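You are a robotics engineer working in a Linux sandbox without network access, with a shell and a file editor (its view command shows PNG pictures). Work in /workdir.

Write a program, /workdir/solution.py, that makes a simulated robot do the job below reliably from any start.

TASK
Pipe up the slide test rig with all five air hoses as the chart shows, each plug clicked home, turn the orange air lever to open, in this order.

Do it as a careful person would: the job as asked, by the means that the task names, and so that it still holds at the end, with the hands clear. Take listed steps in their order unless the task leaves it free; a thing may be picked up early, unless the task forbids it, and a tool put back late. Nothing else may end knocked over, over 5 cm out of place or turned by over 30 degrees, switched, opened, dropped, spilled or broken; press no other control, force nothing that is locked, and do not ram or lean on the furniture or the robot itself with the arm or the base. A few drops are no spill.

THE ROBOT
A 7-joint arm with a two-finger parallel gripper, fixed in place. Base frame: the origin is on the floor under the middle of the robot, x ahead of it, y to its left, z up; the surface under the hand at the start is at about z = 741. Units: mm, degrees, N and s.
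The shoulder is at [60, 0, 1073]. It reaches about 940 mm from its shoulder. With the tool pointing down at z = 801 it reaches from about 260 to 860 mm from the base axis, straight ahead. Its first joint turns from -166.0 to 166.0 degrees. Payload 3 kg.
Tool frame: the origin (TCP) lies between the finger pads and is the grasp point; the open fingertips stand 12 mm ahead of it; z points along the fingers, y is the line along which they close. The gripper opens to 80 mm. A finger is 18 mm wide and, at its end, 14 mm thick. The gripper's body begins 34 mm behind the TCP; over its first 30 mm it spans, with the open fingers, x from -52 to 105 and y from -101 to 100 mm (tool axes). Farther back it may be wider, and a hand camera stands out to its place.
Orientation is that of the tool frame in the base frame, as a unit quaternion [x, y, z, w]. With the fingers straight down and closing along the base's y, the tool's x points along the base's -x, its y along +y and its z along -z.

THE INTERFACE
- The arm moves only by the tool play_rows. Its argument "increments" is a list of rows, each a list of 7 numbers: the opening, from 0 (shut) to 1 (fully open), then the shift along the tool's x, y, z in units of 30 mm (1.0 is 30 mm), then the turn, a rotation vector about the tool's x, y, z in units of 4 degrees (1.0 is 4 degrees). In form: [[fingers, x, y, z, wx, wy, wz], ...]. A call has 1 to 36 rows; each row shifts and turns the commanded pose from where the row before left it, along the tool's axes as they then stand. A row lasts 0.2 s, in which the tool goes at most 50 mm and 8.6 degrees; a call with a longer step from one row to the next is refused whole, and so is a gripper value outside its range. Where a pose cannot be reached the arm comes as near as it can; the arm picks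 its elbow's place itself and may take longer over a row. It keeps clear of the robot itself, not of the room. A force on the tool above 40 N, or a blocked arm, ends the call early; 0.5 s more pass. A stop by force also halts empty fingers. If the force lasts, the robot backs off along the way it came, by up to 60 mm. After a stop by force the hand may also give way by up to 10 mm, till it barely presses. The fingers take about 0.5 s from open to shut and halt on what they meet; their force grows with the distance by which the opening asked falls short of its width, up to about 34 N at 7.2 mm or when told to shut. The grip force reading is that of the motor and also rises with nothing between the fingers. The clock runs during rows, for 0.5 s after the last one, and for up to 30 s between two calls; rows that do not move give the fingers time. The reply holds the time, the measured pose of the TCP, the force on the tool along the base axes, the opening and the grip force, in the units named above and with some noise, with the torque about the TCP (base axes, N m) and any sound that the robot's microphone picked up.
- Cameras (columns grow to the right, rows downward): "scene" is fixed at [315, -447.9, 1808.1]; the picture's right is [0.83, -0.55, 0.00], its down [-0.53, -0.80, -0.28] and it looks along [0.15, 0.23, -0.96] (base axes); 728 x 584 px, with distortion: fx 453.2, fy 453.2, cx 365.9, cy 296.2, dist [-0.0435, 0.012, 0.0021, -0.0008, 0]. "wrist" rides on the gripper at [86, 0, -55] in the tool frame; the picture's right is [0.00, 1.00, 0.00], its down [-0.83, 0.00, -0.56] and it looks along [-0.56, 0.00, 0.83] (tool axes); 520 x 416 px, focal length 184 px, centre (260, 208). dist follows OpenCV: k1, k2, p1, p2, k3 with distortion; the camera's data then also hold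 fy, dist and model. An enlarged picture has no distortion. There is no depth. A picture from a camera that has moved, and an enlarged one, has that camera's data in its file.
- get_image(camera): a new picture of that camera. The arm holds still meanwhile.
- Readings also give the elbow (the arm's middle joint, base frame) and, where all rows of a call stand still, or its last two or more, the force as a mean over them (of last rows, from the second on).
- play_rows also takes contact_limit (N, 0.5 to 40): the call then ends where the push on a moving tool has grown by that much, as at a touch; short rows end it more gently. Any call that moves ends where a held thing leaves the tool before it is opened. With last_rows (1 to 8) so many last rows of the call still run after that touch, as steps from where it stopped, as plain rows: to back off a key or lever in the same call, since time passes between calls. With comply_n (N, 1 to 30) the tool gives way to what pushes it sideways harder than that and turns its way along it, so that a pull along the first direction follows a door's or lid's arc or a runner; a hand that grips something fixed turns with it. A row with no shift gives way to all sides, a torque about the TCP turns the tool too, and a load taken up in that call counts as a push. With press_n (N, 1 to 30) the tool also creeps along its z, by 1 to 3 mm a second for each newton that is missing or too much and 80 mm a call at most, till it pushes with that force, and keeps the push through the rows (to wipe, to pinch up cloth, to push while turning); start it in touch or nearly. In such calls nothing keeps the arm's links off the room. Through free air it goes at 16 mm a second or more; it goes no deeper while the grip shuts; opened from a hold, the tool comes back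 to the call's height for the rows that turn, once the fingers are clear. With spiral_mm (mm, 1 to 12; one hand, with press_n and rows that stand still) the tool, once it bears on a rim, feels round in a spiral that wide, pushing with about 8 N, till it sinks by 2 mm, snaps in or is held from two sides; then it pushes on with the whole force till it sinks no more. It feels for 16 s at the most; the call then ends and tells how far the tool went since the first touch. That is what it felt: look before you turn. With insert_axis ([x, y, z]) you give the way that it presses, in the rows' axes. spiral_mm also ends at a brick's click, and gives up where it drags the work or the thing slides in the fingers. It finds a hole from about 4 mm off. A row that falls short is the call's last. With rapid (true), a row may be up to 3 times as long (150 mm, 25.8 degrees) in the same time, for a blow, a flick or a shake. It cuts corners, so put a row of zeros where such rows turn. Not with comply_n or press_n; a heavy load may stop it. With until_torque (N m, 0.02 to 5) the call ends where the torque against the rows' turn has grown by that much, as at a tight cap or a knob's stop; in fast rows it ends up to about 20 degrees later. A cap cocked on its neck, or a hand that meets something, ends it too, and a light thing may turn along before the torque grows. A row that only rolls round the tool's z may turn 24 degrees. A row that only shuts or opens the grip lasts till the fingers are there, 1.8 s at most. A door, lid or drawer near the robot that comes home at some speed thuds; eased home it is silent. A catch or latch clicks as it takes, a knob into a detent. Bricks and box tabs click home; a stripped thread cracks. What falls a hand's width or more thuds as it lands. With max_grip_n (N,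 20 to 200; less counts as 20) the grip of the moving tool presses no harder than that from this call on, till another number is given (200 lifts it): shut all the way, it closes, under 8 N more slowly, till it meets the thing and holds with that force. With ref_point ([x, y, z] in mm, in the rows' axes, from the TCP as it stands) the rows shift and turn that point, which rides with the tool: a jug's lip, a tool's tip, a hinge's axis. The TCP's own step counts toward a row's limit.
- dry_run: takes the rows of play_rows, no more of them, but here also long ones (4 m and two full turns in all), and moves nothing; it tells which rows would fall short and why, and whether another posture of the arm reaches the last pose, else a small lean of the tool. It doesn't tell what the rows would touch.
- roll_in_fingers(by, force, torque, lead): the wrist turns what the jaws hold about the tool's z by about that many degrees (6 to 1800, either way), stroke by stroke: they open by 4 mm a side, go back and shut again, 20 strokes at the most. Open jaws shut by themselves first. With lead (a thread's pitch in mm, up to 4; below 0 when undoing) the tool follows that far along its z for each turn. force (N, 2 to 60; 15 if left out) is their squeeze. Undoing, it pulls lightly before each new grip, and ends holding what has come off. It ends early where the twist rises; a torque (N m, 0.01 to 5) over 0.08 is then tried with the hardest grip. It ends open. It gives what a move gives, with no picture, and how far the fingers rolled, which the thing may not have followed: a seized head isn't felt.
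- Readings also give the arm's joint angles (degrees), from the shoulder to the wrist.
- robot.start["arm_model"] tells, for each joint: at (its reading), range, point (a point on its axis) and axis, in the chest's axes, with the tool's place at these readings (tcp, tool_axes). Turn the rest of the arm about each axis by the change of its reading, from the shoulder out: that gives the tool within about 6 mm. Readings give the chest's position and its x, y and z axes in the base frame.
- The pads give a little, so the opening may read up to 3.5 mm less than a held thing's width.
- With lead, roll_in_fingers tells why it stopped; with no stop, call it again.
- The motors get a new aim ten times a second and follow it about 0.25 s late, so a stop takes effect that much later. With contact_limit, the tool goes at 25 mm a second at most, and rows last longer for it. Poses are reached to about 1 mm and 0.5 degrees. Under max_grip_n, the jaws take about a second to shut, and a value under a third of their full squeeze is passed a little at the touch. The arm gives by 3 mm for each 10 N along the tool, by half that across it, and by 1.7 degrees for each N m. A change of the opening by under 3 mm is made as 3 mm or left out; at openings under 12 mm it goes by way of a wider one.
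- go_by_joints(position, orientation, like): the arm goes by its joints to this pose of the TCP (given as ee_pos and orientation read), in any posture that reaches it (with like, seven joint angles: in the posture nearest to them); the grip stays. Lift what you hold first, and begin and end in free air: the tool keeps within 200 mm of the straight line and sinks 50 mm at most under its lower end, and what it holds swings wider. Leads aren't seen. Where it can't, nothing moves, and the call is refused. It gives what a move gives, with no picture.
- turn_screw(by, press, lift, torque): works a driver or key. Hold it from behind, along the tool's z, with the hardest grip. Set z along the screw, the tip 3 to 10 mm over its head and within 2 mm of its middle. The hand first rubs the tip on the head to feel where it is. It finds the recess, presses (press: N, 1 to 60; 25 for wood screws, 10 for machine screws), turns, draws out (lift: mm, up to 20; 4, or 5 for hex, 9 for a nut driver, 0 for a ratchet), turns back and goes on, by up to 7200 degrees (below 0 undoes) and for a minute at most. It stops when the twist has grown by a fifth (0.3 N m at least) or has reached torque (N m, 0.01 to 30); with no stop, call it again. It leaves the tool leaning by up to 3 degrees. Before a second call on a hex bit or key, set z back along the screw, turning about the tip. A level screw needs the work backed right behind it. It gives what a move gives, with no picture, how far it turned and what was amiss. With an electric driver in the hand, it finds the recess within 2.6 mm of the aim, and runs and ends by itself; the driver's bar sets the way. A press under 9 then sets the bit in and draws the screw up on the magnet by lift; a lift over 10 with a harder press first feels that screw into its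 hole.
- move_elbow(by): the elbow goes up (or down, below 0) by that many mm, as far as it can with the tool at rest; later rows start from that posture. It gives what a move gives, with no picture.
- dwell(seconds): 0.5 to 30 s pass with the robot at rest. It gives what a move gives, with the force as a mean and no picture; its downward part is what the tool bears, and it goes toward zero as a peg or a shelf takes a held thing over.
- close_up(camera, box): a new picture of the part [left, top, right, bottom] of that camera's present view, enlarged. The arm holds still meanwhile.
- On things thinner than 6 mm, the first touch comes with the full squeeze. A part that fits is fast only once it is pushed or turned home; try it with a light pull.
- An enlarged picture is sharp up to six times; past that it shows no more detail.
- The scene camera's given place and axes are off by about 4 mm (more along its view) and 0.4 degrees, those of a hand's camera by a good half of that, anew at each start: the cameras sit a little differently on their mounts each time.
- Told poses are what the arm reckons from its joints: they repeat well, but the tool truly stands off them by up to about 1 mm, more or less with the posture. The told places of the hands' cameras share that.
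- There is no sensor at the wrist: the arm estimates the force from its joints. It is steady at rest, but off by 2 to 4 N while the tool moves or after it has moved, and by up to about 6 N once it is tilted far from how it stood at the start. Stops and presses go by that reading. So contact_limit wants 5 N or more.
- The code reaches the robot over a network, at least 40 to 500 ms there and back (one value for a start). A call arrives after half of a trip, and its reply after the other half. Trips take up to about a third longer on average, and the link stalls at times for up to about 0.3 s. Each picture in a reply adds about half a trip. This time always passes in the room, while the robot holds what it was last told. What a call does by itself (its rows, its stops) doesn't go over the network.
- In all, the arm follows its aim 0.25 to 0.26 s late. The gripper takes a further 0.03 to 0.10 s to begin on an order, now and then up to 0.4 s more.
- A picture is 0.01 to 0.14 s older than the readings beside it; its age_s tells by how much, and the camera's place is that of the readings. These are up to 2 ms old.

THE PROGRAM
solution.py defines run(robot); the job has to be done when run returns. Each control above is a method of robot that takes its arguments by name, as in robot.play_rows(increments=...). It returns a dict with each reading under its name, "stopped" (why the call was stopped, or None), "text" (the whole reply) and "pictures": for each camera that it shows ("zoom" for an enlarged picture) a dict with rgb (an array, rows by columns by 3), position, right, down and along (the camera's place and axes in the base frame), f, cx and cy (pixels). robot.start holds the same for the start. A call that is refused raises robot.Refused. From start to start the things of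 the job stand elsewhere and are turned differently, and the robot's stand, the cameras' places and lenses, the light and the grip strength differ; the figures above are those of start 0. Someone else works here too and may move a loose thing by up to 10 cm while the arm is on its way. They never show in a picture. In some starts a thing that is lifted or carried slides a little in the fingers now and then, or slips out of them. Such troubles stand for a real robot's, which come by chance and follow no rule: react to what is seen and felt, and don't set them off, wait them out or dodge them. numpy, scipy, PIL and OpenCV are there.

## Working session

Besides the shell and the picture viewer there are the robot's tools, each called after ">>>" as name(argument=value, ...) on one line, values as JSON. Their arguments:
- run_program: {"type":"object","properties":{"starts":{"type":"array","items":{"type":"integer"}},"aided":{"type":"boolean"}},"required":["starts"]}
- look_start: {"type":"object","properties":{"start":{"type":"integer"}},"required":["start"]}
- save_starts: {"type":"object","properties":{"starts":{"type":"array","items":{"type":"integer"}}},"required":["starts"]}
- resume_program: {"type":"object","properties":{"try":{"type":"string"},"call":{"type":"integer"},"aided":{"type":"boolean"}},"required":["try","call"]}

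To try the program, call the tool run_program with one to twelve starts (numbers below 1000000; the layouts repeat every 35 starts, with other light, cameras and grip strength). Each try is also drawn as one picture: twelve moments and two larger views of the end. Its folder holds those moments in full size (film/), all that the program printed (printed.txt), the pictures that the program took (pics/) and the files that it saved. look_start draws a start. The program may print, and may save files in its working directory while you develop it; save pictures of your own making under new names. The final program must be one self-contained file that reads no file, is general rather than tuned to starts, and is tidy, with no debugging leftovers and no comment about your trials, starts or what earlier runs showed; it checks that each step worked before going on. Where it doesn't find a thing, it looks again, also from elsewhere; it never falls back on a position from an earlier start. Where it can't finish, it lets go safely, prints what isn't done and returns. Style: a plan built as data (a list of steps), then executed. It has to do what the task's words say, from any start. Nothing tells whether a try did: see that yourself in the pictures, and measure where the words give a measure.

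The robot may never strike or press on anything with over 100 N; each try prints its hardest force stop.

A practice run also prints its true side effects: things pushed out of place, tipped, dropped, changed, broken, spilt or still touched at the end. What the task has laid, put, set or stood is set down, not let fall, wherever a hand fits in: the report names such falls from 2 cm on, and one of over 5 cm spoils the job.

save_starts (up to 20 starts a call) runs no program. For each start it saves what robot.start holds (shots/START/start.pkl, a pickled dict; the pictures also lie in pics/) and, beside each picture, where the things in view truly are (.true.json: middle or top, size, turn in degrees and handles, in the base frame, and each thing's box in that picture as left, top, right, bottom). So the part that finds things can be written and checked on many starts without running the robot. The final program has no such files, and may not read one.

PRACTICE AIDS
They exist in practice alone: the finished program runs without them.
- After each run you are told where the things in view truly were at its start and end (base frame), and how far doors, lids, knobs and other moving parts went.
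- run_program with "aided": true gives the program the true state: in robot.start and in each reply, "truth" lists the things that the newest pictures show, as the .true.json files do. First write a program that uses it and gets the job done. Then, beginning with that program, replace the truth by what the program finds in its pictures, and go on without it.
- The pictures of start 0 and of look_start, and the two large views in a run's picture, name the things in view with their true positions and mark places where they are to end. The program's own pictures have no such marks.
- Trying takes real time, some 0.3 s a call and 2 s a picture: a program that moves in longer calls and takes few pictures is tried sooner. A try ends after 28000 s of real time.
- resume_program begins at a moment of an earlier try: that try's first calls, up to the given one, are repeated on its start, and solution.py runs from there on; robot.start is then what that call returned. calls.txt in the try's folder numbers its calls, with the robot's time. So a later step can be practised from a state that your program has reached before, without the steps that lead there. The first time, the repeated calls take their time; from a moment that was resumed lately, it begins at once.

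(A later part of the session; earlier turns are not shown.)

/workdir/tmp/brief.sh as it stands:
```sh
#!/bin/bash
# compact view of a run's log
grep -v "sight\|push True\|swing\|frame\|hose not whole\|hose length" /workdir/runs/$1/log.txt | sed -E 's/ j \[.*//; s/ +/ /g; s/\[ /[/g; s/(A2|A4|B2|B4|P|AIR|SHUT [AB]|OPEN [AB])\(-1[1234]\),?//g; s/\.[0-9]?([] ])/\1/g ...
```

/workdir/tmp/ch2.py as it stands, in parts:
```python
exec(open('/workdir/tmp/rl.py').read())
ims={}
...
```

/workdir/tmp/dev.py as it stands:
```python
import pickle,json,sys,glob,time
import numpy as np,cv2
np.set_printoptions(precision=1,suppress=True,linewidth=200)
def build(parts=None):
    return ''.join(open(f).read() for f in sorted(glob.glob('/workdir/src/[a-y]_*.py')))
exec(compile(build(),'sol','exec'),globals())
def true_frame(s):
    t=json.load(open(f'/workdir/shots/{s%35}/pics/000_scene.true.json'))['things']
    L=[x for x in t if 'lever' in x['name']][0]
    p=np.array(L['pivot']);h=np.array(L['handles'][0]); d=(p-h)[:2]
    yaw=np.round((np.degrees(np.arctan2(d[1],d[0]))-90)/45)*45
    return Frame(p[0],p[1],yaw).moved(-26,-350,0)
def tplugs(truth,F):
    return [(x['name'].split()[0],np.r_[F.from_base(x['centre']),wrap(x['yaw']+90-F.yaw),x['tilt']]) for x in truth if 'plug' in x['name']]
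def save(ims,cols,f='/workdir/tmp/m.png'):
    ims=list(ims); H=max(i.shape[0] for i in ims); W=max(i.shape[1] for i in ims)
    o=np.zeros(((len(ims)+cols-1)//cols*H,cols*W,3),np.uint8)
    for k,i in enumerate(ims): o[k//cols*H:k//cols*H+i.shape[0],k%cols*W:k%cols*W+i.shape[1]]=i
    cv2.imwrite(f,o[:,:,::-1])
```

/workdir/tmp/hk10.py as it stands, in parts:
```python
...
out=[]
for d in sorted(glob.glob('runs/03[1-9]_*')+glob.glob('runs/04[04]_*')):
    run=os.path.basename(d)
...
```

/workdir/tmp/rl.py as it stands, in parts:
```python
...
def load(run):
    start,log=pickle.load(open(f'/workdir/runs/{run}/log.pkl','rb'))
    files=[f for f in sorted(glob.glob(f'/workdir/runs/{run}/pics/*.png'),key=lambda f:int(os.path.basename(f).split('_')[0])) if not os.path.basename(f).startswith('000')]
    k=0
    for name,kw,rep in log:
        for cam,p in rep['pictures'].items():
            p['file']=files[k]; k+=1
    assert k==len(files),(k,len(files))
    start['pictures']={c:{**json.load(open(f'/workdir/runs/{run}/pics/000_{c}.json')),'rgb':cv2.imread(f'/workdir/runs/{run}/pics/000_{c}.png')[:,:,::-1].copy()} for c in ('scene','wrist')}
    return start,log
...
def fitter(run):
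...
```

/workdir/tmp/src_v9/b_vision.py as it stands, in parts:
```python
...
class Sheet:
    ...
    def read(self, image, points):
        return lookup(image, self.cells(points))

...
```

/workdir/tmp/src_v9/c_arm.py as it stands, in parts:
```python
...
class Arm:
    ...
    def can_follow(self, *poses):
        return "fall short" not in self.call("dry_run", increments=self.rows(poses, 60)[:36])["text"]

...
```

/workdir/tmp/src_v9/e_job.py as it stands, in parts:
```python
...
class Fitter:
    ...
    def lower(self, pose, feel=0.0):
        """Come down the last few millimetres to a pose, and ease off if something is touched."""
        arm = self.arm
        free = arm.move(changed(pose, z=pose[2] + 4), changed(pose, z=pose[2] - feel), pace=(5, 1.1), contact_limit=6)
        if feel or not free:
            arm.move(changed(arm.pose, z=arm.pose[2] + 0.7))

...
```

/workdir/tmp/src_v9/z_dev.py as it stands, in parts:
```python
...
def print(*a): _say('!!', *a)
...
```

>>> run_program(starts=[212,213,215,216,224,232,235,210,214,220,230,243], aided=true)

```text
start 212: the program ran to its end; ended at 421 s after 283 calls; force stops 0; side effects: none; picture: runs/047_start212/film.png
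truly, at the start (base frame, mm): red air hose middle [481.0, 242.0, 744.0]; red hose plug middle [576.0, 114.0, 748.0], turned -164.0 degrees; red hose plug middle [619.0, 126.0, 748.0], turned -164.0 degrees; yellow air hose middle [393.0, 408.0, 744.0]; yellow hose plug middle [520.0, 356.0, 748.0], turned -103.0 degrees; yellow hose plug middle [530.0, 398.0, 748.0], turned -103.0 degrees; blue air hose middle [351.0, 551.0, 745.0]; blue hose plug middle [431.0, 485.0, 748.0], turned -117.0 degrees; blue hose plug middle [451.0, 524.0, 748.0], turned -117.0 degrees; yellow air hose middle [649.0, 202.0, 744.0]; yellow hose plug middle [577.0, 322.0, 748.0], turned 14.0 degrees; yellow hose plug middle [619.0, 332.0, 748.0], turned 14.0 degrees; blue air hose middle [760.0, 202.0, 745.0]; blue hose plug middle [663.0, 238.0, 748.0], turned 57.0 degrees; blue hose plug middle [687.0, 275.0, 748.0], turned 57.0 degrees; orange air lever middle [447.0, 664.0, 836.0], turned to 0.0 degrees (shut 0.0, open 90.0)
truly, at the end (base frame, mm): red air hose middle [451.0, 460.0, 764.0]; red hose plug middle [641.0, 415.0, 782.0], turned -45.0 degrees; red hose plug middle [394.0, 662.0, 782.0], turned -45.0 degrees; yellow air hose middle [463.0, 431.0, 754.0]; yellow hose plug middle [616.0, 440.0, 782.0], turned -45.0 degrees; yellow hose plug middle [464.0, 592.0, 782.0], turned -45.0 degrees; blue air hose middle [500.0, 423.0, 761.0]; blue hose plug middle [591.0, 464.0, 783.0], turned -46.0 degrees; blue hose plug middle [521.0, 535.0, 782.0], turned -45.0 degrees; yellow air hose middle [674.0, 239.0, 756.0]; yellow hose plug middle [666.0, 390.0, 782.0], turned -45.0 degrees; yellow hose plug middle [818.0, 238.0, 782.0], turned -45.0 degrees; blue air hose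 middle [654.0, 265.0, 765.0]; blue hose plug middle [690.0, 365.0, 783.0], turned -46.0 degrees; blue hose plug middle [761.0, 294.0, 783.0], turned -45.0 degrees; orange air lever middle [396.0, 664.0, 836.0], turned to 90.0 degrees (shut 0.0, open 90.0)
truly, parts that move: orange air lever turns from 0 (shut) to 90 (open) degrees: 0 at the start, 0 to 90 on the way, 90 at the end
PAIRS OK [421s c283] !! done | surveys 16 tugs 4 setbacks 0 pops 0 lay 0 hang 0 stray 0

start 213: the program ran to its end; ended at 530 s after 352 calls; force stops 1, the hardest at 108 N; side effects: none; picture: runs/047_start213/film.png
truly, at the start (base frame, mm): red air hose middle [294.0, 281.0, 744.0]; red hose plug middle [383.0, 151.0, 748.0], turned -167.0 degrees; red hose plug middle [426.0, 160.0, 748.0], turned -167.0 degrees; yellow air hose middle [252.0, 409.0, 744.0]; yellow hose plug middle [368.0, 334.0, 748.0], turned -114.0 degrees; yellow hose plug middle [385.0, 374.0, 748.0], turned -114.0 degrees; blue air hose middle [239.0, 594.0, 744.0]; blue hose plug middle [299.0, 509.0, 748.0], turned -133.0 degrees; blue hose plug middle [328.0, 541.0, 748.0], turned -132.0 degrees; yellow air hose middle [548.0, 123.0, 744.0]; yellow hose plug middle [457.0, 227.0, 748.0], turned 32.0 degrees; yellow hose plug middle [495.0, 250.0, 748.0], turned 32.0 degrees; blue air hose middle [669.0, 73.0, 745.0]; blue hose plug middle [626.0, 166.0, 748.0], turned 12.0 degrees; blue hose plug middle [668.0, 176.0, 748.0], turned 12.0 degrees; orange air lever middle [377.0, 594.0, 836.0], turned to 0.0 degrees (shut 0.0, open 90.0)
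truly, at the end (base frame, mm): red air hose middle [342.0, 364.0, 754.0]; red hose plug middle [570.0, 344.0, 783.0], turned -45.0 degrees; red hose plug middle [323.0, 592.0, 782.0], turned -45.0 degrees; yellow air hose middle [384.0, 358.0, 755.0]; yellow hose plug middle [546.0, 369.0, 782.0], turned -45.0 degrees; yellow hose plug middle [394.0, 521.0, 782.0], turned -45.0 degrees; blue air hose middle [420.0, 393.0, 762.0]; blue hose plug middle [521.0, 393.0, 782.0], turned -43.0 degrees; blue hose plug middle [450.0, 464.0, 782.0], turned 137.0 degrees; yellow air hose middle [586.0, 176.0, 756.0]; yellow hose plug middle [595.0, 319.0, 782.0], turned -45.0 degrees; yellow hose plug middle [747.0, 167.0, 782.0], turned -45.0 degrees; blue air hose middle [577.0, 207.0, 765.0]; blue hose plug middle [620.0, 295.0, 782.0], turned -45.0 degrees; blue hose plug middle [691.0, 224.0, 782.0], turned -45.0 degrees; orange air lever middle [325.0, 594.0, 836.0], turned to 90.0 degrees (shut 0.0, open 90.0)
truly, parts that move: orange air lever turns from 0 (shut) to 90 (open) degrees: 0 at the start, 0 to 90 on the way, 90 at the end
PAIRS OK [530s c352] !! done | surveys 19 tugs 6 setbacks 3 pops 0 lay 1 hang 2 stray 0

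start 215: the program ran to its end; ended at 384 s after 266 calls; force stops 0; side effects: none; picture: runs/047_start215/film.png
truly, at the start (base frame, mm): red air hose middle [424.0, 277.0, 745.0]; red hose plug middle [496.0, 112.0, 748.0], turned -144.0 degrees; red hose plug middle [531.0, 139.0, 748.0], turned -145.0 degrees; yellow air hose middle [404.0, 404.0, 746.0]; yellow hose plug middle [496.0, 299.0, 748.0], turned -126.0 degrees; yellow hose plug middle [520.0, 333.0, 748.0], turned -126.0 degrees; blue air hose middle [330.0, 534.0, 744.0]; blue hose plug middle [399.0, 456.0, 748.0], turned -127.0 degrees; blue hose plug middle [425.0, 491.0, 748.0], turned -127.0 degrees; yellow air hose middle [764.0, 89.0, 748.0]; yellow hose plug middle [640.0, 141.0, 748.0], turned 60.0 degrees; yellow hose plug middle [662.0, 179.0, 748.0], turned 60.0 degrees; blue air hose middle [788.0, 38.0, 745.0]; blue hose plug middle [733.0, 125.0, 748.0], turned 19.0 degrees; blue hose plug middle [774.0, 140.0, 748.0], turned 19.0 degrees; orange air lever middle [483.0, 558.0, 836.0], turned to 0.0 degrees (shut 0.0, open 90.0)
truly, at the end (base frame, mm): red air hose middle [461.0, 362.0, 756.0]; red hose plug middle [676.0, 309.0, 783.0], turned -45.0 degrees; red hose plug middle [429.0, 556.0, 782.0], turned -46.0 degrees; yellow air hose middle [488.0, 349.0, 758.0]; yellow hose plug middle [652.0, 334.0, 782.0], turned -45.0 degrees; yellow hose plug middle [500.0, 485.0, 782.0], turned -44.0 degrees; blue air hose middle [525.0, 333.0, 769.0]; blue hose plug middle [627.0, 358.0, 783.0], turned -47.0 degrees; blue hose plug middle [556.0, 429.0, 783.0], turned -43.0 degrees; yellow air hose middle [727.0, 158.0, 759.0]; yellow hose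 plug middle [701.0, 284.0, 782.0], turned -45.0 degrees; yellow hose plug middle [852.0, 132.0, 782.0], turned -47.0 degrees; blue air hose middle [692.0, 161.0, 764.0]; blue hose plug middle [726.0, 259.0, 782.0], turned -45.0 degrees; blue hose plug middle [797.0, 188.0, 782.0], turned -45.0 degrees; orange air lever middle [431.0, 558.0, 836.0], turned to 90.0 degrees (shut 0.0, open 90.0)
truly, parts that move: orange air lever turns from 0 (shut) to 90 (open) degrees: 0 at the start, 0 to 90 on the way, 90 at the end
PAIRS OK [384s c266] !! done | surveys 15 tugs 2 setbacks 0 pops 0 lay 1 hang 0 stray 0

start 216: the program ran to its end; ended at 593 s after 348 calls; force stops 0; side effects: none; picture: runs/047_start216/film.png
truly, at the start (base frame, mm): red air hose middle [288.0, -57.0, 739.0]; red hose plug middle [324.0, -231.0, 748.0], turned -159.0 degrees; red hose plug middle [365.0, -215.0, 748.0], turned -159.0 degrees; yellow air hose middle [390.0, 15.0, 744.0]; yellow hose plug middle [441.0, -113.0, 748.0], turned -149.0 degrees; yellow hose plug middle [479.0, -90.0, 748.0], turned -149.0 degrees; blue air hose middle [482.0, 107.0, 745.0]; blue hose plug middle [474.0, 4.0, 748.0], turned -172.0 degrees; blue hose plug middle [518.0, 10.0, 748.0], turned -172.0 degrees; yellow air hose middle [473.0, -380.0, 744.0]; yellow hose plug middle [456.0, -243.0, 748.0], turned -2.0 degrees; yellow hose plug middle [500.0, -244.0, 748.0], turned -2.0 degrees; blue air hose middle [526.0, -474.0, 745.0]; blue hose plug middle [510.0, -372.0, 748.0], turned -4.0 degrees; blue hose plug middle [554.0, -375.0, 748.0], turned -4.0 degrees; orange air lever middle [636.0, 104.0, 836.0], turned to 0.0 degrees (shut 0.0, open 90.0)
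truly, at the end (base frame, mm): red air hose middle [445.0, -39.0, 756.0]; red hose plug middle [596.0, -210.0, 783.0], turned -93.0 degrees; red hose plug middle [597.0, 140.0, 782.0], turned -90.0 degrees; yellow air hose middle [476.0, -73.0, 756.0]; yellow hose plug middle [597.0, -175.0, 782.0], turned -90.0 degrees; yellow hose plug middle [597.0, 40.0, 782.0], turned -90.0 degrees; blue air hose middle [501.0, -96.0, 763.0]; blue hose plug middle [597.0, -140.0, 782.0], turned -90.0 degrees; blue hose plug middle [597.0, -40.0, 782.0], turned -90.0 degrees; yellow air hose middle [507.0, -366.0, 757.0]; yellow hose plug middle [597.0, -245.0, 783.0], turned -90.0 degrees; yellow hose plug middle [597.0, -460.0, 782.0], turned -90.0 degrees; blue air hose middle [514.0, -340.0, 765.0]; blue hose plug middle [597.0, -380.0, 782.0], turned -90.0 degrees; blue hose plug middle [597.0, -280.0, 782.0], turned 90.0 degrees; orange air lever middle [600.0, 140.0, 836.0], turned to 90.0 degrees (shut 0.0, open 90.0)
truly, parts that move: orange air lever turns from 0 (shut) to 90 (open) degrees: 0 at the start, 0 to 90 on the way, 90 at the end
PAIRS OK [592s c348] !! done | surveys 20 tugs 7 setbacks 1 pops 0 lay 1 hang 0 stray 0

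start 224: the program ran to its end; ended at 425 s after 245 calls; force stops 0; side effects: none; picture: runs/047_start224/film.png
truly, at the start (base frame, mm): red air hose middle [377.0, 193.0, 744.0]; red hose plug middle [452.0, 53.0, 748.0], turned -173.0 degrees; red hose plug middle [496.0, 58.0, 748.0], turned -173.0 degrees; yellow air hose middle [415.0, 326.0, 744.0]; yellow hose plug middle [515.0, 230.0, 748.0], turned -125.0 degrees; yellow hose plug middle [540.0, 266.0, 748.0], turned -125.0 degrees; blue air hose middle [277.0, 460.0, 745.0]; blue hose plug middle [374.0, 425.0, 748.0], turned -98.0 degrees; blue hose plug middle [380.0, 468.0, 748.0], turned -98.0 degrees; yellow air hose middle [612.0, 63.0, 745.0]; yellow hose plug middle [495.0, 140.0, 748.0], turned 41.0 degrees; yellow hose plug middle [528.0, 168.0, 748.0], turned 41.0 degrees; blue air hose middle [662.0, -21.0, 745.0]; blue hose plug middle [583.0, 45.0, 748.0], turned 38.0 degrees; blue hose plug middle [617.0, 72.0, 748.0], turned 38.0 degrees; orange air lever middle [447.0, 523.0, 836.0], turned to 0.0 degrees (shut 0.0, open 90.0)
truly, at the end (base frame, mm): red air hose middle [426.0, 286.0, 754.0]; red hose plug middle [641.0, 273.0, 783.0], turned -45.0 degrees; red hose plug middle [394.0, 521.0, 782.0], turned -45.0 degrees; yellow air hose middle [462.0, 308.0, 757.0]; yellow hose plug middle [616.0, 298.0, 783.0], turned -44.0 degrees; yellow hose plug middle [464.0, 450.0, 783.0], turned -45.0 degrees; blue air hose middle [476.0, 310.0, 765.0]; blue hose plug middle [592.0, 323.0, 783.0], turned -44.0 degrees; blue hose plug middle [521.0, 394.0, 782.0], turned -45.0 degrees; yellow air hose middle [681.0, 94.0, 758.0]; yellow hose plug middle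 [666.0, 248.0, 783.0], turned -45.0 degrees; yellow hose plug middle [818.0, 97.0, 782.0], turned -45.0 degrees; blue air hose middle [685.0, 106.0, 765.0]; blue hose plug middle [691.0, 224.0, 782.0], turned -44.0 degrees; blue hose plug middle [761.0, 153.0, 782.0], turned -45.0 degrees; orange air lever middle [396.0, 523.0, 836.0], turned to 90.0 degrees (shut 0.0, open 90.0)
truly, parts that move: orange air lever turns from 0 (shut) to 90 (open) degrees: 0 at the start, 0 to 90 on the way, 90 at the end
PAIRS OK [424s c245] !! done | surveys 14 tugs 1 setbacks 0 pops 0 lay 1 hang 0 stray 0

start 232: the program ran to its end; ended at 473 s after 342 calls; force stops 0; side effects: none; picture: runs/047_start232/film.png
truly, at the start (base frame, mm): red air hose middle [275.0, 387.0, 744.0]; red hose plug middle [403.0, 264.0, 748.0], turned -127.0 degrees; red hose plug middle [430.0, 299.0, 748.0], turned -127.0 degrees; yellow air hose middle [309.0, 437.0, 745.0]; yellow hose plug middle [421.0, 365.0, 748.0], turned -124.0 degrees; yellow hose plug middle [445.0, 402.0, 748.0], turned -124.0 degrees; blue air hose middle [228.0, 585.0, 745.0]; blue hose plug middle [290.0, 503.0, 748.0], turned -130.0 degrees; blue hose plug middle [319.0, 537.0, 748.0], turned -131.0 degrees; yellow air hose middle [585.0, 128.0, 744.0]; yellow hose plug middle [493.0, 204.0, 748.0], turned 71.0 degrees; yellow hose plug middle [507.0, 245.0, 748.0], turned 71.0 degrees; blue air hose middle [691.0, 153.0, 744.0]; blue hose plug middle [591.0, 178.0, 748.0], turned 64.0 degrees; blue hose plug middle [610.0, 218.0, 748.0], turned 64.0 degrees; orange air lever middle [341.0, 629.0, 836.0], turned to 0.0 degrees (shut 0.0, open 90.0)
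truly, at the end (base frame, mm): red air hose middle [335.0, 410.0, 757.0]; red hose plug middle [535.0, 379.0, 783.0], turned -44.0 degrees; red hose plug middle [288.0, 627.0, 782.0], turned -45.0 degrees; yellow air hose middle [332.0, 416.0, 758.0]; yellow hose plug middle [510.0, 404.0, 782.0], turned -45.0 degrees; yellow hose plug middle [358.0, 556.0, 782.0], turned -45.0 degrees; blue air hose middle [376.0, 420.0, 766.0]; blue hose plug middle [485.0, 429.0, 783.0], turned 123.0 degrees; blue hose plug middle [415.0, 500.0, 782.0], turned -45.0 degrees; yellow air hose middle [547.0, 203.0, 760.0]; yellow hose plug middle [560.0, 355.0, 782.0], turned -45.0 degrees; yellow hose plug middle [712.0, 203.0, 782.0], turned -46.0 degrees; blue air hose middle [561.0, 220.0, 763.0]; blue hose plug middle [584.0, 330.0, 782.0], turned -45.0 degrees; blue hose plug middle [655.0, 259.0, 783.0], turned -46.0 degrees; orange air lever middle [290.0, 629.0, 836.0], turned to 90.0 degrees (shut 0.0, open 90.0)
truly, parts that move: orange air lever turns from 0 (shut) to 90 (open) degrees: 0 at the start, 0 to 90 on the way, 90 at the end
PAIRS OK [473s c342] !! done | surveys 19 tugs 3 setbacks 0 pops 0 lay 3 hang 0 stray 0

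start 235: the program ran to its end; ended at 531 s after 296 calls; force stops 0; side effects: none; picture: runs/047_start235/film.png
truly, at the start (base frame, mm): red air hose middle [424.0, 277.0, 744.0]; red hose plug middle [520.0, 127.0, 748.0], turned -140.0 degrees; red hose plug middle [554.0, 156.0, 748.0], turned -140.0 degrees; yellow air hose middle [420.0, 549.0, 744.0]; yellow hose plug middle [451.0, 415.0, 748.0], turned -158.0 degrees; yellow hose plug middle [491.0, 431.0, 748.0], turned -158.0 degrees; blue air hose middle [350.0, 655.0, 745.0]; blue hose plug middle [368.0, 539.0, 748.0], turned -159.0 degrees; blue hose plug middle [406.0, 588.0, 748.0], turned -174.0 degrees; yellow air hose middle [692.0, 210.0, 744.0]; yellow hose plug middle [555.0, 227.0, 748.0], turned 74.0 degrees; yellow hose plug middle [567.0, 269.0, 748.0], turned 75.0 degrees; blue air hose middle [698.0, 271.0, 745.0]; blue hose plug middle [599.0, 301.0, 748.0], turned 61.0 degrees; blue hose plug middle [621.0, 339.0, 748.0], turned 61.0 degrees; orange air lever middle [447.0, 664.0, 836.0], turned to 0.0 degrees (shut 0.0, open 90.0)
truly, at the end (base frame, mm): red air hose middle [416.0, 438.0, 754.0]; red hose plug middle [641.0, 415.0, 782.0], turned -45.0 degrees; red hose plug middle [394.0, 662.0, 782.0], turned -45.0 degrees; yellow air hose middle [450.0, 499.0, 763.0]; yellow hose plug middle [616.0, 440.0, 782.0], turned -47.0 degrees; yellow hose plug middle [464.0, 592.0, 782.0], turned -45.0 degrees; blue air hose middle [476.0, 452.0, 762.0]; blue hose plug middle [592.0, 464.0, 782.0], turned -45.0 degrees; blue hose plug middle [521.0, 535.0, 782.0], turned -45.0 degrees; yellow air hose middle [709.0, 232.0, 762.0]; yellow hose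 plug middle [666.0, 390.0, 782.0], turned -45.0 degrees; yellow hose plug middle [818.0, 238.0, 782.0], turned -45.0 degrees; blue air hose middle [671.0, 261.0, 769.0]; blue hose plug middle [761.0, 295.0, 782.0], turned 135.0 degrees; blue hose plug middle [691.0, 365.0, 782.0], turned -46.0 degrees; orange air lever middle [396.0, 664.0, 836.0], turned to 90.0 degrees (shut 0.0, open 90.0)
truly, parts that move: orange air lever turns from 0 (shut) to 90 (open) degrees: 0 at the start, 0 to 90 on the way, 90 at the end
PAIRS OK [531s c296] !! done | surveys 17 tugs 3 setbacks 0 pops 0 lay 0 hang 0 stray 0

start 210: the program ran to its end; ended at 397 s after 268 calls; force stops 0; side effects: none; picture: runs/047_start210/film.png
truly, at the start (base frame, mm): red air hose middle [273.0, -316.0, 725.0]; red hose plug middle [312.0, -485.0, 748.0], turned -155.0 degrees; red hose plug middle [354.0, -469.0, 748.0], turned -159.0 degrees; yellow air hose middle [383.0, 83.0, 744.0]; yellow hose plug middle [415.0, -51.0, 748.0], turned -157.0 degrees; yellow hose plug middle [455.0, -35.0, 748.0], turned -157.0 degrees; blue air hose middle [548.0, 109.0, 744.0]; blue hose plug middle [505.0, 14.0, 748.0], turned 167.0 degrees; blue hose plug middle [548.0, 5.0, 748.0], turned 167.0 degrees; yellow air hose middle [477.0, -522.0, 745.0]; yellow hose plug middle [434.0, -391.0, 748.0], turned 9.0 degrees; yellow hose plug middle [477.0, -384.0, 748.0], turned 9.0 degrees; blue air hose middle [523.0, -586.0, 745.0]; blue hose plug middle [486.0, -490.0, 748.0], turned 8.0 degrees; blue hose plug middle [529.0, -484.0, 748.0], turned 8.0 degrees; orange air lever middle [636.0, 4.0, 836.0], turned to 0.0 degrees (shut 0.0, open 90.0)
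truly, at the end (base frame, mm): red air hose middle [458.0, -140.0, 757.0]; red hose plug middle [597.0, 40.0, 782.0], turned -90.0 degrees; red hose plug middle [597.0, -310.0, 782.0], turned -94.0 degrees; yellow air hose middle [474.0, -155.0, 757.0]; yellow hose plug middle [597.0, -275.0, 783.0], turned -90.0 degrees; yellow hose plug middle [597.0, -60.0, 782.0], turned -89.0 degrees; blue air hose middle [528.0, -161.0, 769.0]; blue hose plug middle [597.0, -240.0, 782.0], turned -90.0 degrees; blue hose plug middle [597.0, -140.0, 782.0], turned -90.0 degrees; yellow air hose middle [484.0, -458.0, 756.0]; yellow hose plug middle [597.0, -345.0, 782.0], turned -90.0 degrees; yellow hose plug middle [597.0, -560.0, 782.0], turned -90.0 degrees; blue air hose middle [502.0, -438.0, 763.0]; blue hose plug middle [597.0, -380.0, 782.0], turned -90.0 degrees; blue hose plug middle [597.0, -480.0, 782.0], turned -90.0 degrees; orange air lever middle [600.0, 40.0, 836.0], turned to 90.0 degrees (shut 0.0, open 90.0)
truly, parts that move: orange air lever turns from 0 (shut) to 90 (open) degrees: 0 at the start, 0 to 90 on the way, 90 at the end
PAIRS OK [397s c268] !! done | surveys 15 tugs 3 setbacks 0 pops 0 lay 0 hang 0 stray 0

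start 214: the program ran to its end; ended at 568 s after 350 calls; force stops 1, the hardest at 40 N; side effects: none; picture: runs/047_start214/film.png
truly, at the start (base frame, mm): red air hose middle [385.0, 340.0, 744.0]; red hose plug middle [481.0, 190.0, 748.0], turned -140.0 degrees; red hose plug middle [515.0, 218.0, 748.0], turned -140.0 degrees; yellow air hose middle [245.0, 461.0, 745.0]; yellow hose plug middle [327.0, 351.0, 748.0], turned -134.0 degrees; yellow hose plug middle [357.0, 382.0, 748.0], turned -134.0 degrees; blue air hose middle [415.0, 428.0, 745.0]; blue hose plug middle [499.0, 368.0, 748.0], turned -114.0 degrees; blue hose plug middle [516.0, 408.0, 748.0], turned -114.0 degrees; yellow air hose middle [643.0, 220.0, 745.0]; yellow hose plug middle [549.0, 317.0, 748.0], turned 36.0 degrees; yellow hose plug middle [584.0, 342.0, 748.0], turned 36.0 degrees; blue air hose middle [723.0, 105.0, 744.0]; blue hose plug middle [647.0, 175.0, 748.0], turned 35.0 degrees; blue hose plug middle [682.0, 200.0, 748.0], turned 35.0 degrees; orange air lever middle [447.0, 594.0, 836.0], turned to 0.0 degrees (shut 0.0, open 90.0)
truly, at the end (base frame, mm): red air hose middle [443.0, 379.0, 760.0]; red hose plug middle [641.0, 344.0, 783.0], turned -44.0 degrees; red hose plug middle [394.0, 592.0, 782.0], turned -44.0 degrees; yellow air hose middle [438.0, 381.0, 761.0]; yellow hose plug middle [616.0, 369.0, 782.0], turned -45.0 degrees; yellow hose plug middle [464.0, 521.0, 782.0], turned -45.0 degrees; blue air hose middle [477.0, 374.0, 765.0]; blue hose plug middle [592.0, 394.0, 782.0], turned -45.0 degrees; blue hose plug middle [521.0, 464.0, 782.0], turned -44.0 degrees; yellow air hose middle [667.0, 159.0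, 759.0]; yellow hose plug middle [666.0, 319.0, 782.0], turned -45.0 degrees; yellow hose plug middle [818.0, 168.0, 782.0], turned -46.0 degrees; blue air hose middle [658.0, 198.0, 760.0]; blue hose plug middle [691.0, 295.0, 782.0], turned -45.0 degrees; blue hose plug middle [761.0, 224.0, 782.0], turned -45.0 degrees; orange air lever middle [396.0, 594.0, 836.0], turned to 90.0 degrees (shut 0.0, open 90.0)
truly, parts that move: orange air lever turns from 0 (shut) to 90 (open) degrees: 0 at the start, 0 to 90 on the way, 90 at the end
PAIRS OK [568s c350] !! done | surveys 19 tugs 6 setbacks 1 pops 0 lay 1 hang 1 stray 0

start 220: the program ran to its end; ended at 551 s after 372 calls; force stops 1, the hardest at 40 N; side effects: none; picture: runs/047_start220/film.png
truly, at the start (base frame, mm): red air hose middle [364.0, -172.0, 744.0]; red hose plug middle [390.0, -348.0, 748.0], turned -164.0 degrees; red hose plug middle [433.0, -336.0, 748.0], turned -164.0 degrees; yellow air hose middle [422.0, -34.0, 744.0]; yellow hose plug middle [450.0, -169.0, 748.0], turned -159.0 degrees; yellow hose plug middle [491.0, -153.0, 748.0], turned -159.0 degrees; blue air hose middle [572.0, 79.0, 744.0]; blue hose plug middle [516.0, 1.0, 748.0], turned 142.0 degrees; blue hose plug middle [550.0, -26.0, 748.0], turned 142.0 degrees; yellow air hose middle [455.0, -364.0, 747.0]; yellow hose plug middle [475.0, -244.0, 748.0], turned 7.0 degrees; yellow hose plug middle [518.0, -239.0, 748.0], turned 7.0 degrees; blue air hose middle [576.0, -406.0, 744.0]; blue hose plug middle [525.0, -325.0, 748.0], turned 33.0 degrees; blue hose plug middle [561.0, -302.0, 748.0], turned 33.0 degrees; orange air lever middle [636.0, 104.0, 836.0], turned to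 0.0 degrees (shut 0.0, open 90.0)
truly, at the end (base frame, mm): red air hose middle [457.0, -28.0, 753.0]; red hose plug middle [596.0, -210.0, 783.0], turned -90.0 degrees; red hose plug middle [597.0, 140.0, 782.0], turned -90.0 degrees; yellow air hose middle [481.0, -69.0, 756.0]; yellow hose plug middle [597.0, -175.0, 782.0], turned -90.0 degrees; yellow hose plug middle [596.0, 40.0, 783.0], turned -90.0 degrees; blue air hose middle [501.0, -88.0, 766.0]; blue hose plug middle [597.0, -140.0, 782.0], turned -89.0 degrees; blue hose plug middle [597.0, -40.0, 783.0], turned -89.0 degrees; yellow air hose middle [488.0, -335.0, 758.0]; yellow hose plug middle [597.0, -245.0, 782.0], turned -90.0 degrees; yellow hose plug middle [596.0, -460.0, 781.0], turned -91.0 degrees; blue air hose middle [501.0, -319.0, 764.0]; blue hose plug middle [597.0, -280.0, 782.0], turned -90.0 degrees; blue hose plug middle [596.0, -380.0, 783.0], turned -92.0 degrees; orange air lever middle [600.0, 140.0, 836.0], turned to 90.0 degrees (shut 0.0, open 90.0)
truly, parts that move: orange air lever turns from 0 (shut) to 90 (open) degrees: 0 at the start, 0 to 90 on the way, 90 at the end
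PAIRS OK [551s c372] !! done | surveys 21 tugs 6 setbacks 1 pops 0 lay 2 hang 0 stray 0

start 230: the program ran to its end; ended at 417 s after 293 calls; force stops 0; side effects: none; picture: runs/047_start230/film.png
truly, at the start (base frame, mm): red air hose middle [400.0, 278.0, 744.0]; red hose plug middle [520.0, 147.0, 748.0], turned -130.0 degrees; red hose plug middle [549.0, 181.0, 748.0], turned -130.0 degrees; yellow air hose middle [483.0, 347.0, 744.0]; yellow hose plug middle [578.0, 264.0, 748.0], turned -141.0 degrees; yellow hose plug middle [612.0, 292.0, 748.0], turned -141.0 degrees; blue air hose middle [421.0, 535.0, 744.0]; blue hose plug middle [445.0, 443.0, 748.0], turned -168.0 degrees; blue hose plug middle [488.0, 452.0, 748.0], turned -168.0 degrees; yellow air hose middle [726.0, 48.0, 744.0]; yellow hose plug middle [606.0, 115.0, 748.0], turned 52.0 degrees; yellow hose plug middle [633.0, 150.0, 748.0], turned 52.0 degrees; blue air hose middle [811.0, 95.0, 744.0]; blue hose plug middle [713.0, 127.0, 748.0], turned 60.0 degrees; blue hose plug middle [735.0, 165.0, 748.0], turned 60.0 degrees; orange air lever middle [483.0, 558.0, 836.0], turned to 0.0 degrees (shut 0.0, open 90.0)
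truly, at the end (base frame, mm): red air hose middle [473.0, 335.0, 768.0]; red hose plug middle [677.0, 309.0, 782.0], turned -45.0 degrees; red hose plug middle [429.0, 556.0, 782.0], turned -46.0 degrees; yellow air hose middle [478.0, 334.0, 757.0]; yellow hose plug middle [652.0, 333.0, 782.0], turned -45.0 degrees; yellow hose plug middle [500.0, 486.0, 782.0], turned -45.0 degrees; blue air hose middle [512.0, 356.0, 768.0]; blue hose plug middle [627.0, 358.0, 782.0], turned -45.0 degrees; blue hose plug middle [556.0, 429.0, 782.0], turned -45.0 degrees; yellow air hose middle [700.0, 129.0, 756.0]; yellow hose plug middle [701.0, 284.0, 782.0], turned -45.0 degrees; yellow hose plug middle [853.0, 132.0, 783.0], turned -45.0 degrees; blue air hose middle [691.0, 160.0, 763.0]; blue hose plug middle [726.0, 259.0, 782.0], turned -45.0 degrees; blue hose plug middle [797.0, 188.0, 782.0], turned -45.0 degrees; orange air lever middle [431.0, 558.0, 836.0], turned to 90.0 degrees (shut 0.0, open 90.0)
truly, parts that move: orange air lever turns from 0 (shut) to 90 (open) degrees: 0 at the start, 0 to 90 on the way, 90 at the end
PAIRS OK [417s c293] !! done | surveys 16 tugs 4 setbacks 0 pops 0 lay 0 hang 0 stray 0

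start 243: the program ran to its end; ended at 487 s after 341 calls; force stops 1, the hardest at 40 N; side effects: none; picture: runs/047_start243/film.png
truly, at the start (base frame, mm): red air hose middle [312.0, 265.0, 744.0]; red hose plug middle [447.0, 150.0, 748.0], turned -123.0 degrees; red hose plug middle [472.0, 186.0, 748.0], turned -123.0 degrees; yellow air hose middle [211.0, 464.0, 744.0]; yellow hose plug middle [292.0, 352.0, 748.0], turned -135.0 degrees; yellow hose plug middle [323.0, 383.0, 748.0], turned -135.0 degrees; blue air hose middle [424.0, 429.0, 744.0]; blue hose plug middle [440.0, 327.0, 748.0], turned -159.0 degrees; blue hose plug middle [482.0, 342.0, 748.0], turned -159.0 degrees; yellow air hose middle [606.0, 126.0, 744.0]; yellow hose plug middle [552.0, 216.0, 748.0], turned 67.0 degrees; yellow hose plug middle [569.0, 257.0, 748.0], turned 67.0 degrees; blue air hose middle [704.0, 96.0, 744.0]; blue hose plug middle [610.0, 139.0, 749.0], turned 53.0 degrees; blue hose plug middle [637.0, 174.0, 748.0], turned 53.0 degrees; orange air lever middle [412.0, 558.0, 836.0], turned to 0.0 degrees (shut 0.0, open 90.0)
truly, at the end (base frame, mm): red air hose middle [377.0, 333.0, 754.0]; red hose plug middle [606.0, 309.0, 782.0], turned -44.0 degrees; red hose plug middle [358.0, 556.0, 782.0], turned -45.0 degrees; yellow air hose middle [406.0, 341.0, 756.0]; yellow hose plug middle [581.0, 333.0, 782.0], turned -44.0 degrees; yellow hose plug middle [429.0, 485.0, 782.0], turned -45.0 degrees; blue air hose middle [447.0, 332.0, 765.0]; blue hose plug middle [556.0, 358.0, 783.0], turned -44.0 degrees; blue hose plug middle [486.0, 429.0, 782.0], turned -45.0 degrees; yellow air hose middle [649.0, 181.0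, 767.0]; yellow hose plug middle [782.0, 132.0, 783.0], turned 123.0 degrees; yellow hose plug middle [629.0, 283.0, 782.0], turned -44.0 degrees; blue air hose middle [668.0, 144.0, 762.0]; blue hose plug middle [655.0, 259.0, 783.0], turned -44.0 degrees; blue hose plug middle [726.0, 188.0, 783.0], turned -46.0 degrees; orange air lever middle [360.0, 558.0, 836.0], turned to 90.0 degrees (shut 0.0, open 90.0)
truly, parts that move: orange air lever turns from 0 (shut) to 90 (open) degrees: 0 at the start, 0 to 90 on the way, 90 at the end
PAIRS OK [487s c341] !! done | surveys 19 tugs 5 setbacks 5 pops 0 lay 2 hang 0 stray 0
```

```bash
cd /workdir; for r in 213 214 220 243; do echo == $r; tmp/brief.sh 047_start$r 170 | grep -v "changed by" | grep -B5 -A3 "40 N\|above\|blocked\|exceed" | cut -c1-200; done
```

```text
== 213
== 214
[83s c53] PLUG yellow B4 [-99 46 79] cost 0 [-100 40 757 64 12 ] lag 0 wind 79
[96s c59] took cost 0 lag 0 [-101 41 757 63 12 ] open 26 dz -0 w 11.5
[114s c72] survey 3 b:(-56 134 -68),(-97 118 -68),(-85 -131 79),(-125 -125 76) y:(-229 227 -88),(-187 228 -89) r:(-234 5 -94),(-190 1 -95)
[114s c72] TUG yellow [array([-186.6, 227.8, -89]), array([-229.4, 226.9, -88])]
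[124s c76] strand [-1 3] h -2
[129s c79] play_rows  9:  passed its limit at 40 N (the [] F [-1.1, -2.4, 0]
[132s c81] took cost 0 lag 0 [-232 325 754 -78 0 ] open 17 dz -0 w 2.4
[132s c81] set down [-288 370 760 -49 0 ]
[144s c90] survey 4 b:(-56 134 -68),(-97 118 -69),(-85 -131 80),(-125 -125 76) y:(-183 227 -90),(-261 277 -80) r:(-236 6 -95),(-192 1 -94)
== 220
[260s c176] PLUG blue SHUT B [-73 -153 4] cost 1 [-77 -154 757 34 12 ] lag 0 wind 5
[270s c182] took cost 1 lag 0 [-80 -152 757 35 12 ] open 33 dz -0 w 11.6
[285s c194] survey 10 b:(-59 185 -127),(-93 211 -126) y: r:(-175 -126 -72),(-210 -134 -72)
[285s c194] TUG blue [array([-92.5, 211.1, -126])]
[292s c198] strand [0 3] h -2
[298s c201] play_rows  8:  passed its limit at 40 N (the [] F [1.1, 1.1, -0]
[300s c203] took cost 1 lag 0 [-53 326 756 17 14 ] open 50 dz 0 w 2.2
[300s c203] set down [-195 374 760 78 0 ]
[314s c214] survey 11 b:(-87 240 -80),(-149 255 -79) y: r:(-176 -127 -72),(-210 -134 -71)
== 243
[20s c17] survey 0 b:(-86 -119 96),(-130 -125 98),(-117 130 -113),(-77 112 -113) y:(-204 253 -90),(-116 -29 111),(-160 253 -90),(-75 -12 110) r:(-195 9 -78),(-238 -0 -79)
[20s c17] TUG yellow [array([-75.4, -12.3, 110 ])]
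[27s c21] strand [0 -0] h -2
[31s c24] play_rows  9:  passed its limit at 40 N (the [] F [-0.8, 1.3, 1]
[33s c26] took cost 0 lag 0 [-78 -63 754 16 0 ] open 26 dz 1 w 2.5
[33s c26] set down [-178 110 760 -95 0 ]
[51s c38] survey 1 b:(-141 -128 104),(-86 -118 98),(-117 130 -114),(-76 112 -113) y:(-128 -23 98),(-204 253 -89),(-160 253 -90),(-147 69 -21) r:(-196 9 -79),(-238 -0 -78)
```

```bash
cd /workdir; grep -n -B6 -A5 "limit" runs/047_start213/log.txt | cut -c1-220; cat > tmp/fs.py <<'EOF'
exec(open('/workdir/tmp/rl.py').read())
for d in sorted(glob.glob('runs/03[1-9]_*')+glob.glob('runs/04[0467]_*')+glob.glob('runs/0[5-9]*_*')):
    run=os.path.basename(d)
    if not os.path.exists(d+'/log.pkl'): continue
    start,log=pickle.load(open(d+'/log.pkl','rb'))
    for k,(n,kw,r) in enumerate(log):
        if r['stopped'] and 'limit at' in r['stopped']:
            inc=np.array(kw.get('increments',[[0]*7]))
            print(run,k+1,n,len(inc),kw.get('contact_limit'),re.sub(r'the force on the tool|stopped in','',r['stopped'])[:110],np.round(r['ee_pos'][2]))
EOF
python3 tmp/fs.py
```

```text
54-[237s c162] survey 8 b:B2(-13),SHUT B(-13),(-88 310 -88),(-44 312 -87) y:OPEN A(-13),A4(-13),B4(-13),OPEN B(-13) r:(-245 -28 -122),(-282 -4 -122)
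55-[237s c162] hose length 5 [True, True]
56-[237s c162] TUG blue [array([-44.1, 311.5, -86.5])]
57-[244s c166]   strand [-0.1  0.2] h -0
58-[251s c171]   took cost 1.5 lag 0 [-95.1 443.3 756.  -45.6  14. ] open 37 dz -0.3 w 2.7 j [ 65.  42.  13. 109. -43.  34. 113.]
59-[251s c171]   set down [-295.   443.2  760.2   20.     0. ]
60:[256s c172]     play_rows stopped in row 19: the force on the tool passed its limit at 108 N (th [] F [3.8, 1.5, 2.6]
61:[256s c172] !! connect blue A2 SHUT A: the arm did not arrive (stopped in row 19: the force on the tool passed its limit at 108 N (the readings are from after the stop); the commanded pose is now the measured one)
62-[269s c181] survey 9 b:B2(-13),SHUT B(-13),(-84 480 139),(-103 321 -111) y:OPEN A(-13),A4(-13),B4(-13),OPEN B(-13) r:(-282 -4 -122),(-245 -28 -121)
63-[269s c181] hose length 9 [True, True]
64-[269s c181] TUG blue [array([-84. , 480.3, 138.9])]
65-[275s c185]   strand [-2.7 -0.2] h 1
66-[281s c188]     play_rows stopped in row 9: the force on the tool changed by as much as was aske [] F [-0.4, -2.2, 1.5]
032_start19 182 play_rows 10 6  row 9:  passed its limit at 40 N (the readings are from after the stop); the commanded pose is now the measur 754.0
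032_start29 264 play_rows 1 None  row 1:  passed its limit at 40 N (the readings are from after the stop); the commanded pose is now the measur 756.0
033_start7 319 play_rows 6 None  row 6:  passed its limit at 43 N (the readings are from after the stop); the commanded pose is now the measur 785.0
034_start1 260 play_rows 6 6  row 6:  passed its limit at 40 N (the readings are from after the stop); the commanded pose is now the measur 756.0
040_start65 657 play_rows 9 6  row 9:  passed its limit at 40 N (the readings are from after the stop); the commanded pose is now the measur 755.0
040_start77 97 play_rows 9 6  row 8:  passed its limit at 40 N (the readings are from after the stop); the commanded pose is now the measur 756.0
040_start89 245 play_rows 25 None  row 23:  passed its limit at 44 N (the readings are from after the stop); the commanded pose is now the measu 802.0
044_start122 157 play_rows 1 None  row 1:  passed its limit at 40 N (the readings are from after the stop); the commanded pose is now the measur 754.0
044_start124 187 play_rows 7 6  row 7:  passed its limit at 40 N (the readings are from after the stop); the commanded pose is now the measur 756.0
047_start213 172 play_rows 20 None  row 19:  passed its limit at 108 N (the readings are from after the stop); the commanded pose is now the meas 809.0
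047_start214 79 play_rows 9 6  row 9:  passed its limit at 40 N (the readings are from after the stop); the commanded pose is now the measur 755.0
047_start220 201 play_rows 10 6  row 8:  passed its limit at 40 N (the readings are from after the stop); the commanded pose is now the measur 756.0
047_start243 24 play_rows 9 6  row 9:  passed its limit at 40 N (the readings are from after the stop); the commanded pose is now the measur 754.0
```

```bash
cd /workdir; cat > tmp/a.py <<'EOF'
exec(open('/workdir/tmp/rl.py').read())
np.set_printoptions(precision=1,suppress=True,linewidth=200)
for run,cs in (('047_start213',(171,172,173)),('040_start89',(244,245)),('033_start7',(318,319))):
    f,at,log=fitter(run)
    for c in cs:
        n,kw,r=log[c-1]
        f.arm.reading=r; f.arm.aim=np.zeros(5)
        print(run,c,n,f.arm.pose,r['ee_pos'],r['joint angles'],r['time'])
        if r['stopped']: print(r['text'][:700]); print((np.array(kw['increments'])[:,1:]*[30,30,30,4,4,4])[-21:] if run=='047_start213' else '')
print(f.arm.joints.range)
EOF
python3 tmp/a.py; ls runs/047_start213/film
```

```text
047_start213 171 play_rows [-95.  443.7 755.7 -45.9  14.1] [199.6, 599.6, 756.1] [65.3, 41.9, 13.0, 109.2, -43.1, 33.5, 112.9] 251.1
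047_start213 172 play_rows [-217.7  418.7  808.6   19.3    7.2] [130.4, 495.3, 809.0] [46.2, 24.7, 31.1, 136.8, -49.2, 22.2, 56.3] 255.8
time: 255.8
ee_pos: [130.4, 495.3, 809.0]
orientation: [-0.529, 0.846, 0.012, 0.067]
contact_force: [3.8, 1.5, 2.6]
moment: [0.0, 0.34, 0.35]
grip_width: 2.3
grip_force: 33.7
joint angles: [46.2, 24.7, 31.1, 136.8, -49.2, 22.2, 56.3]
elbow: [164.9, 171.0, 1331.0]
joints allow a turn about the tool's z of: [120.0, -280.0]
chest position: [0.9, 0.4, 1073.0]
chest axes: [[1.0, 0.0005, -0.001], [-0.0005, 1.0, -0.0003], [0.001, 0.0003, 1.0]]
stops so far: 1, the hardest at 108 N
stopped in row 19: the force on the tool passed its limit at 108 N (the readings are from after the stop); the commanded pose is now the measured one
[[ -6.1   0.1 -24.4   0.2  -0.   -0. ]
 [ -6.1   0.  -24.4   0.    0.    0. ]
 [  0.    0.    0.    0.    0.    0. ]
 [  2.2  -2.4  -0.6  -1.8   0.2  -7.1]
 [  2.5  -2.1  -0.6  -1.7   0.2  -7.1]
 [  2.8  -1.7  -0.7  -1.7   0.2  -7.1]
 [  3.   -1.4  -0.7  -1.7   0.2  -7.1]
 [  3.1  -1.   -0.7  -1.7   0.2  -7.1]
 [  3.2  -0.5  -0.7  -1.6   0.2  -7.1]
 [  3.2  -0.1  -0.7  -1.6   0.2  -7.1]
 [  3.2   0.3  -0.7  -1.6   0.2  -7.1]
 [  3.2   0.7  -0.7  -1.5   0.2  -7.2]
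 [ 26.1   9.6  -5.5   0.    2.    0. ]
 [ 26.2   9.6  -4.6  -0.    2.    0. ]
 [ 26.4   9.6  -3.7   0.    2.   -0. ]
 [ 26.5   9.6  -2.8  -0.    2.    0. ]
 [ 26.6   9.6  -1.9   0.    2.   -0. ]
 [ 26.6   9.6  -0.9   0.    2.    0. ]
 [  0.    0.   15.9   0.    0.    0. ]
 [  0.    0.   15.9   0.    0.    0. ]]
047_start213 173 play_rows [-96.4 445.4 770.3 -46.   14. ] [197.4, 599.8, 770.7] [65.1, 40.0, 13.5, 110.1, -41.9, 34.3, 112.2] 260.1
040_start89 244 play_rows [-209.7  367.9  756.4  -66.9    5. ] [399.6, 158.1, 757.2] [40.8, 20.2, -13.8, 157.3, -5.6, 3.2, 100.3] 382.2
040_start89 245 play_rows [-113.1   91.3  800.7    0.9    3.9] [496.2, -118.5, 801.5] [-24.1, 17.1, 7.8, 147.7, -0.5, 12.0, -17.1] 387.5
time: 387.5
ee_pos: [496.2, -118.5, 801.5]
orientation: [-0.008, 0.999, 0.01, 0.034]
contact_force: [0.2, -0.9, -0.6]
moment: [0.28, -0.24, -0.06]
grip_width: 11.5
grip_force: 30.6
joint angles: [-24.1, 17.1, 7.8, 147.7, -0.5, 12.0, -17.1]
elbow: [221.0, -59.8, 1350.9]
joints allow a turn about the tool's z of: [180.0, -240.0]
chest position: [-0.3, 0.0, 1072.9]
chest axes: [[1.0, -0.0001, 0.0001], [0.0001, 1.0, 0.0001], [-0.0001, -0.0001, 1.0]]
stops so far: 1, the hardest at 44 N
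stopped in row 23: the force on the tool passed its limit at 44 N (the readings are from after the stop); the commanded pose is now the measured one

033_start7 318 play_rows [-28.   70.9 785.7   0.4   5. ] [509.6, 453.6, 785.6] [38.9, 38.9, 6.2, 109.6, -8.7, 26.9, 5.8] 491.0
033_start7 319 play_rows [-28.5  70.3 785.3   0.5   5.7] [509.7, 452.8, 785.2] [39.0, 38.8, 5.9, 110.2, -9.0, 25.6, 6.1] 492.9
time: 492.9
ee_pos: [509.7, 452.8, 785.2]
orientation: [-0.385, 0.921, 0.016, 0.047]
contact_force: [-4.3, -7.9, 2.2]
moment: [0.32, 0.01, -0.1]
grip_width: 11.6
grip_force: 34.7
joint angles: [39.0, 38.8, 5.9, 110.2, -9.0, 25.6, 6.1]
elbow: [257.9, 172.0, 1268.0]
joints allow a turn about the tool's z of: [150.0, -250.0]
chest position: [-0.1, -0.2, 1073.1]
chest axes: [[1.0, 0.0, 0.0002], [0.0, 1.0, 0.0002], [-0.0002, -0.0002, 1.0]]
stops so far: 1, the hardest at 43 N
stopped in row 6: the force on the tool passed its limit at 43 N (the readings are from after the stop); the commanded pose is now the measured one

[[-164.  164.]
 [ -99.   99.]
 [-164.  164.]
 [   6.  174.]
 [-164.  164.]
 [ -33.  179.]
 [-209.  119.]]
00_0s.png
01_26s.png
02_49s.png
03_75s.png
04_102s.png
05_131s.png
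06_173s.png
07_215s.png
08_274s.png
09_343s.png
10_429s.png
11_530s.png
```

View /workdir/runs/047_start213/film.png

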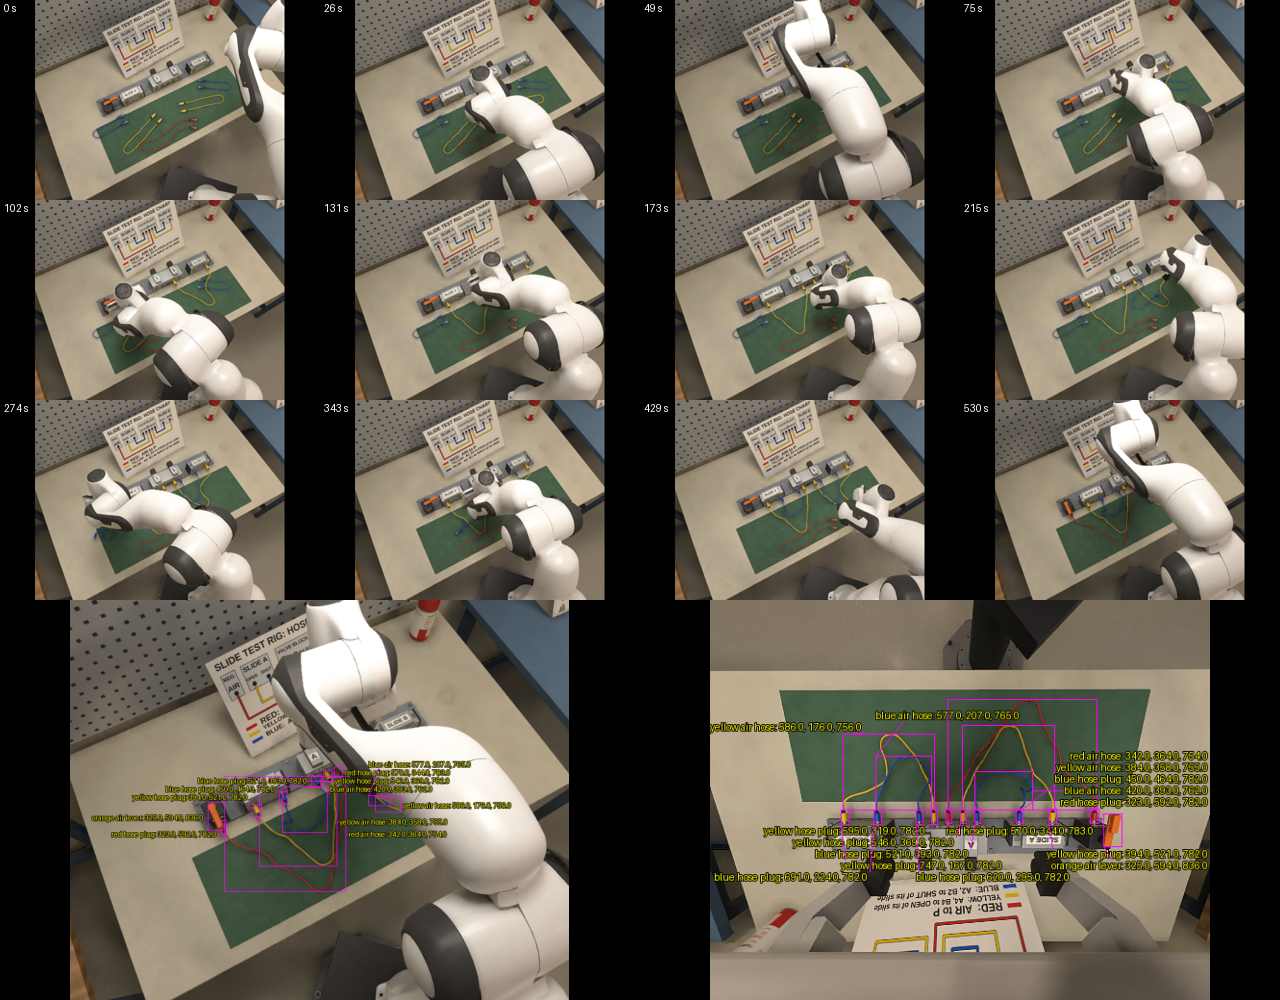

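```bash
cd /workdir; python3 - <<'EOF'
import pickle
start,log=pickle.load(open('runs/047_start213/log.pkl','rb'))
rows=log[171][1]['increments']
open('solution.py','w').write(f'''
import numpy as np
ROWS={rows!r}
def run(robot):
    print(robot.dry_run(increments=ROWS)['text'][-400:])
    def go(rows):
        r=robot.play_rows(increments=rows)
        print(r['time'],r['ee_pos'],r['orientation'],r['joint angles'],r['contact_force'],r['grip_width'],r['stopped'])
    go(ROWS[:12])
    for k in range(12,20):
        go(ROWS[k:k+1])
        if k in (14,16,17): robot.get_image(camera='scene'); robot.get_image(camera='wrist')
''')
EOF
```

```text
(no output)
```

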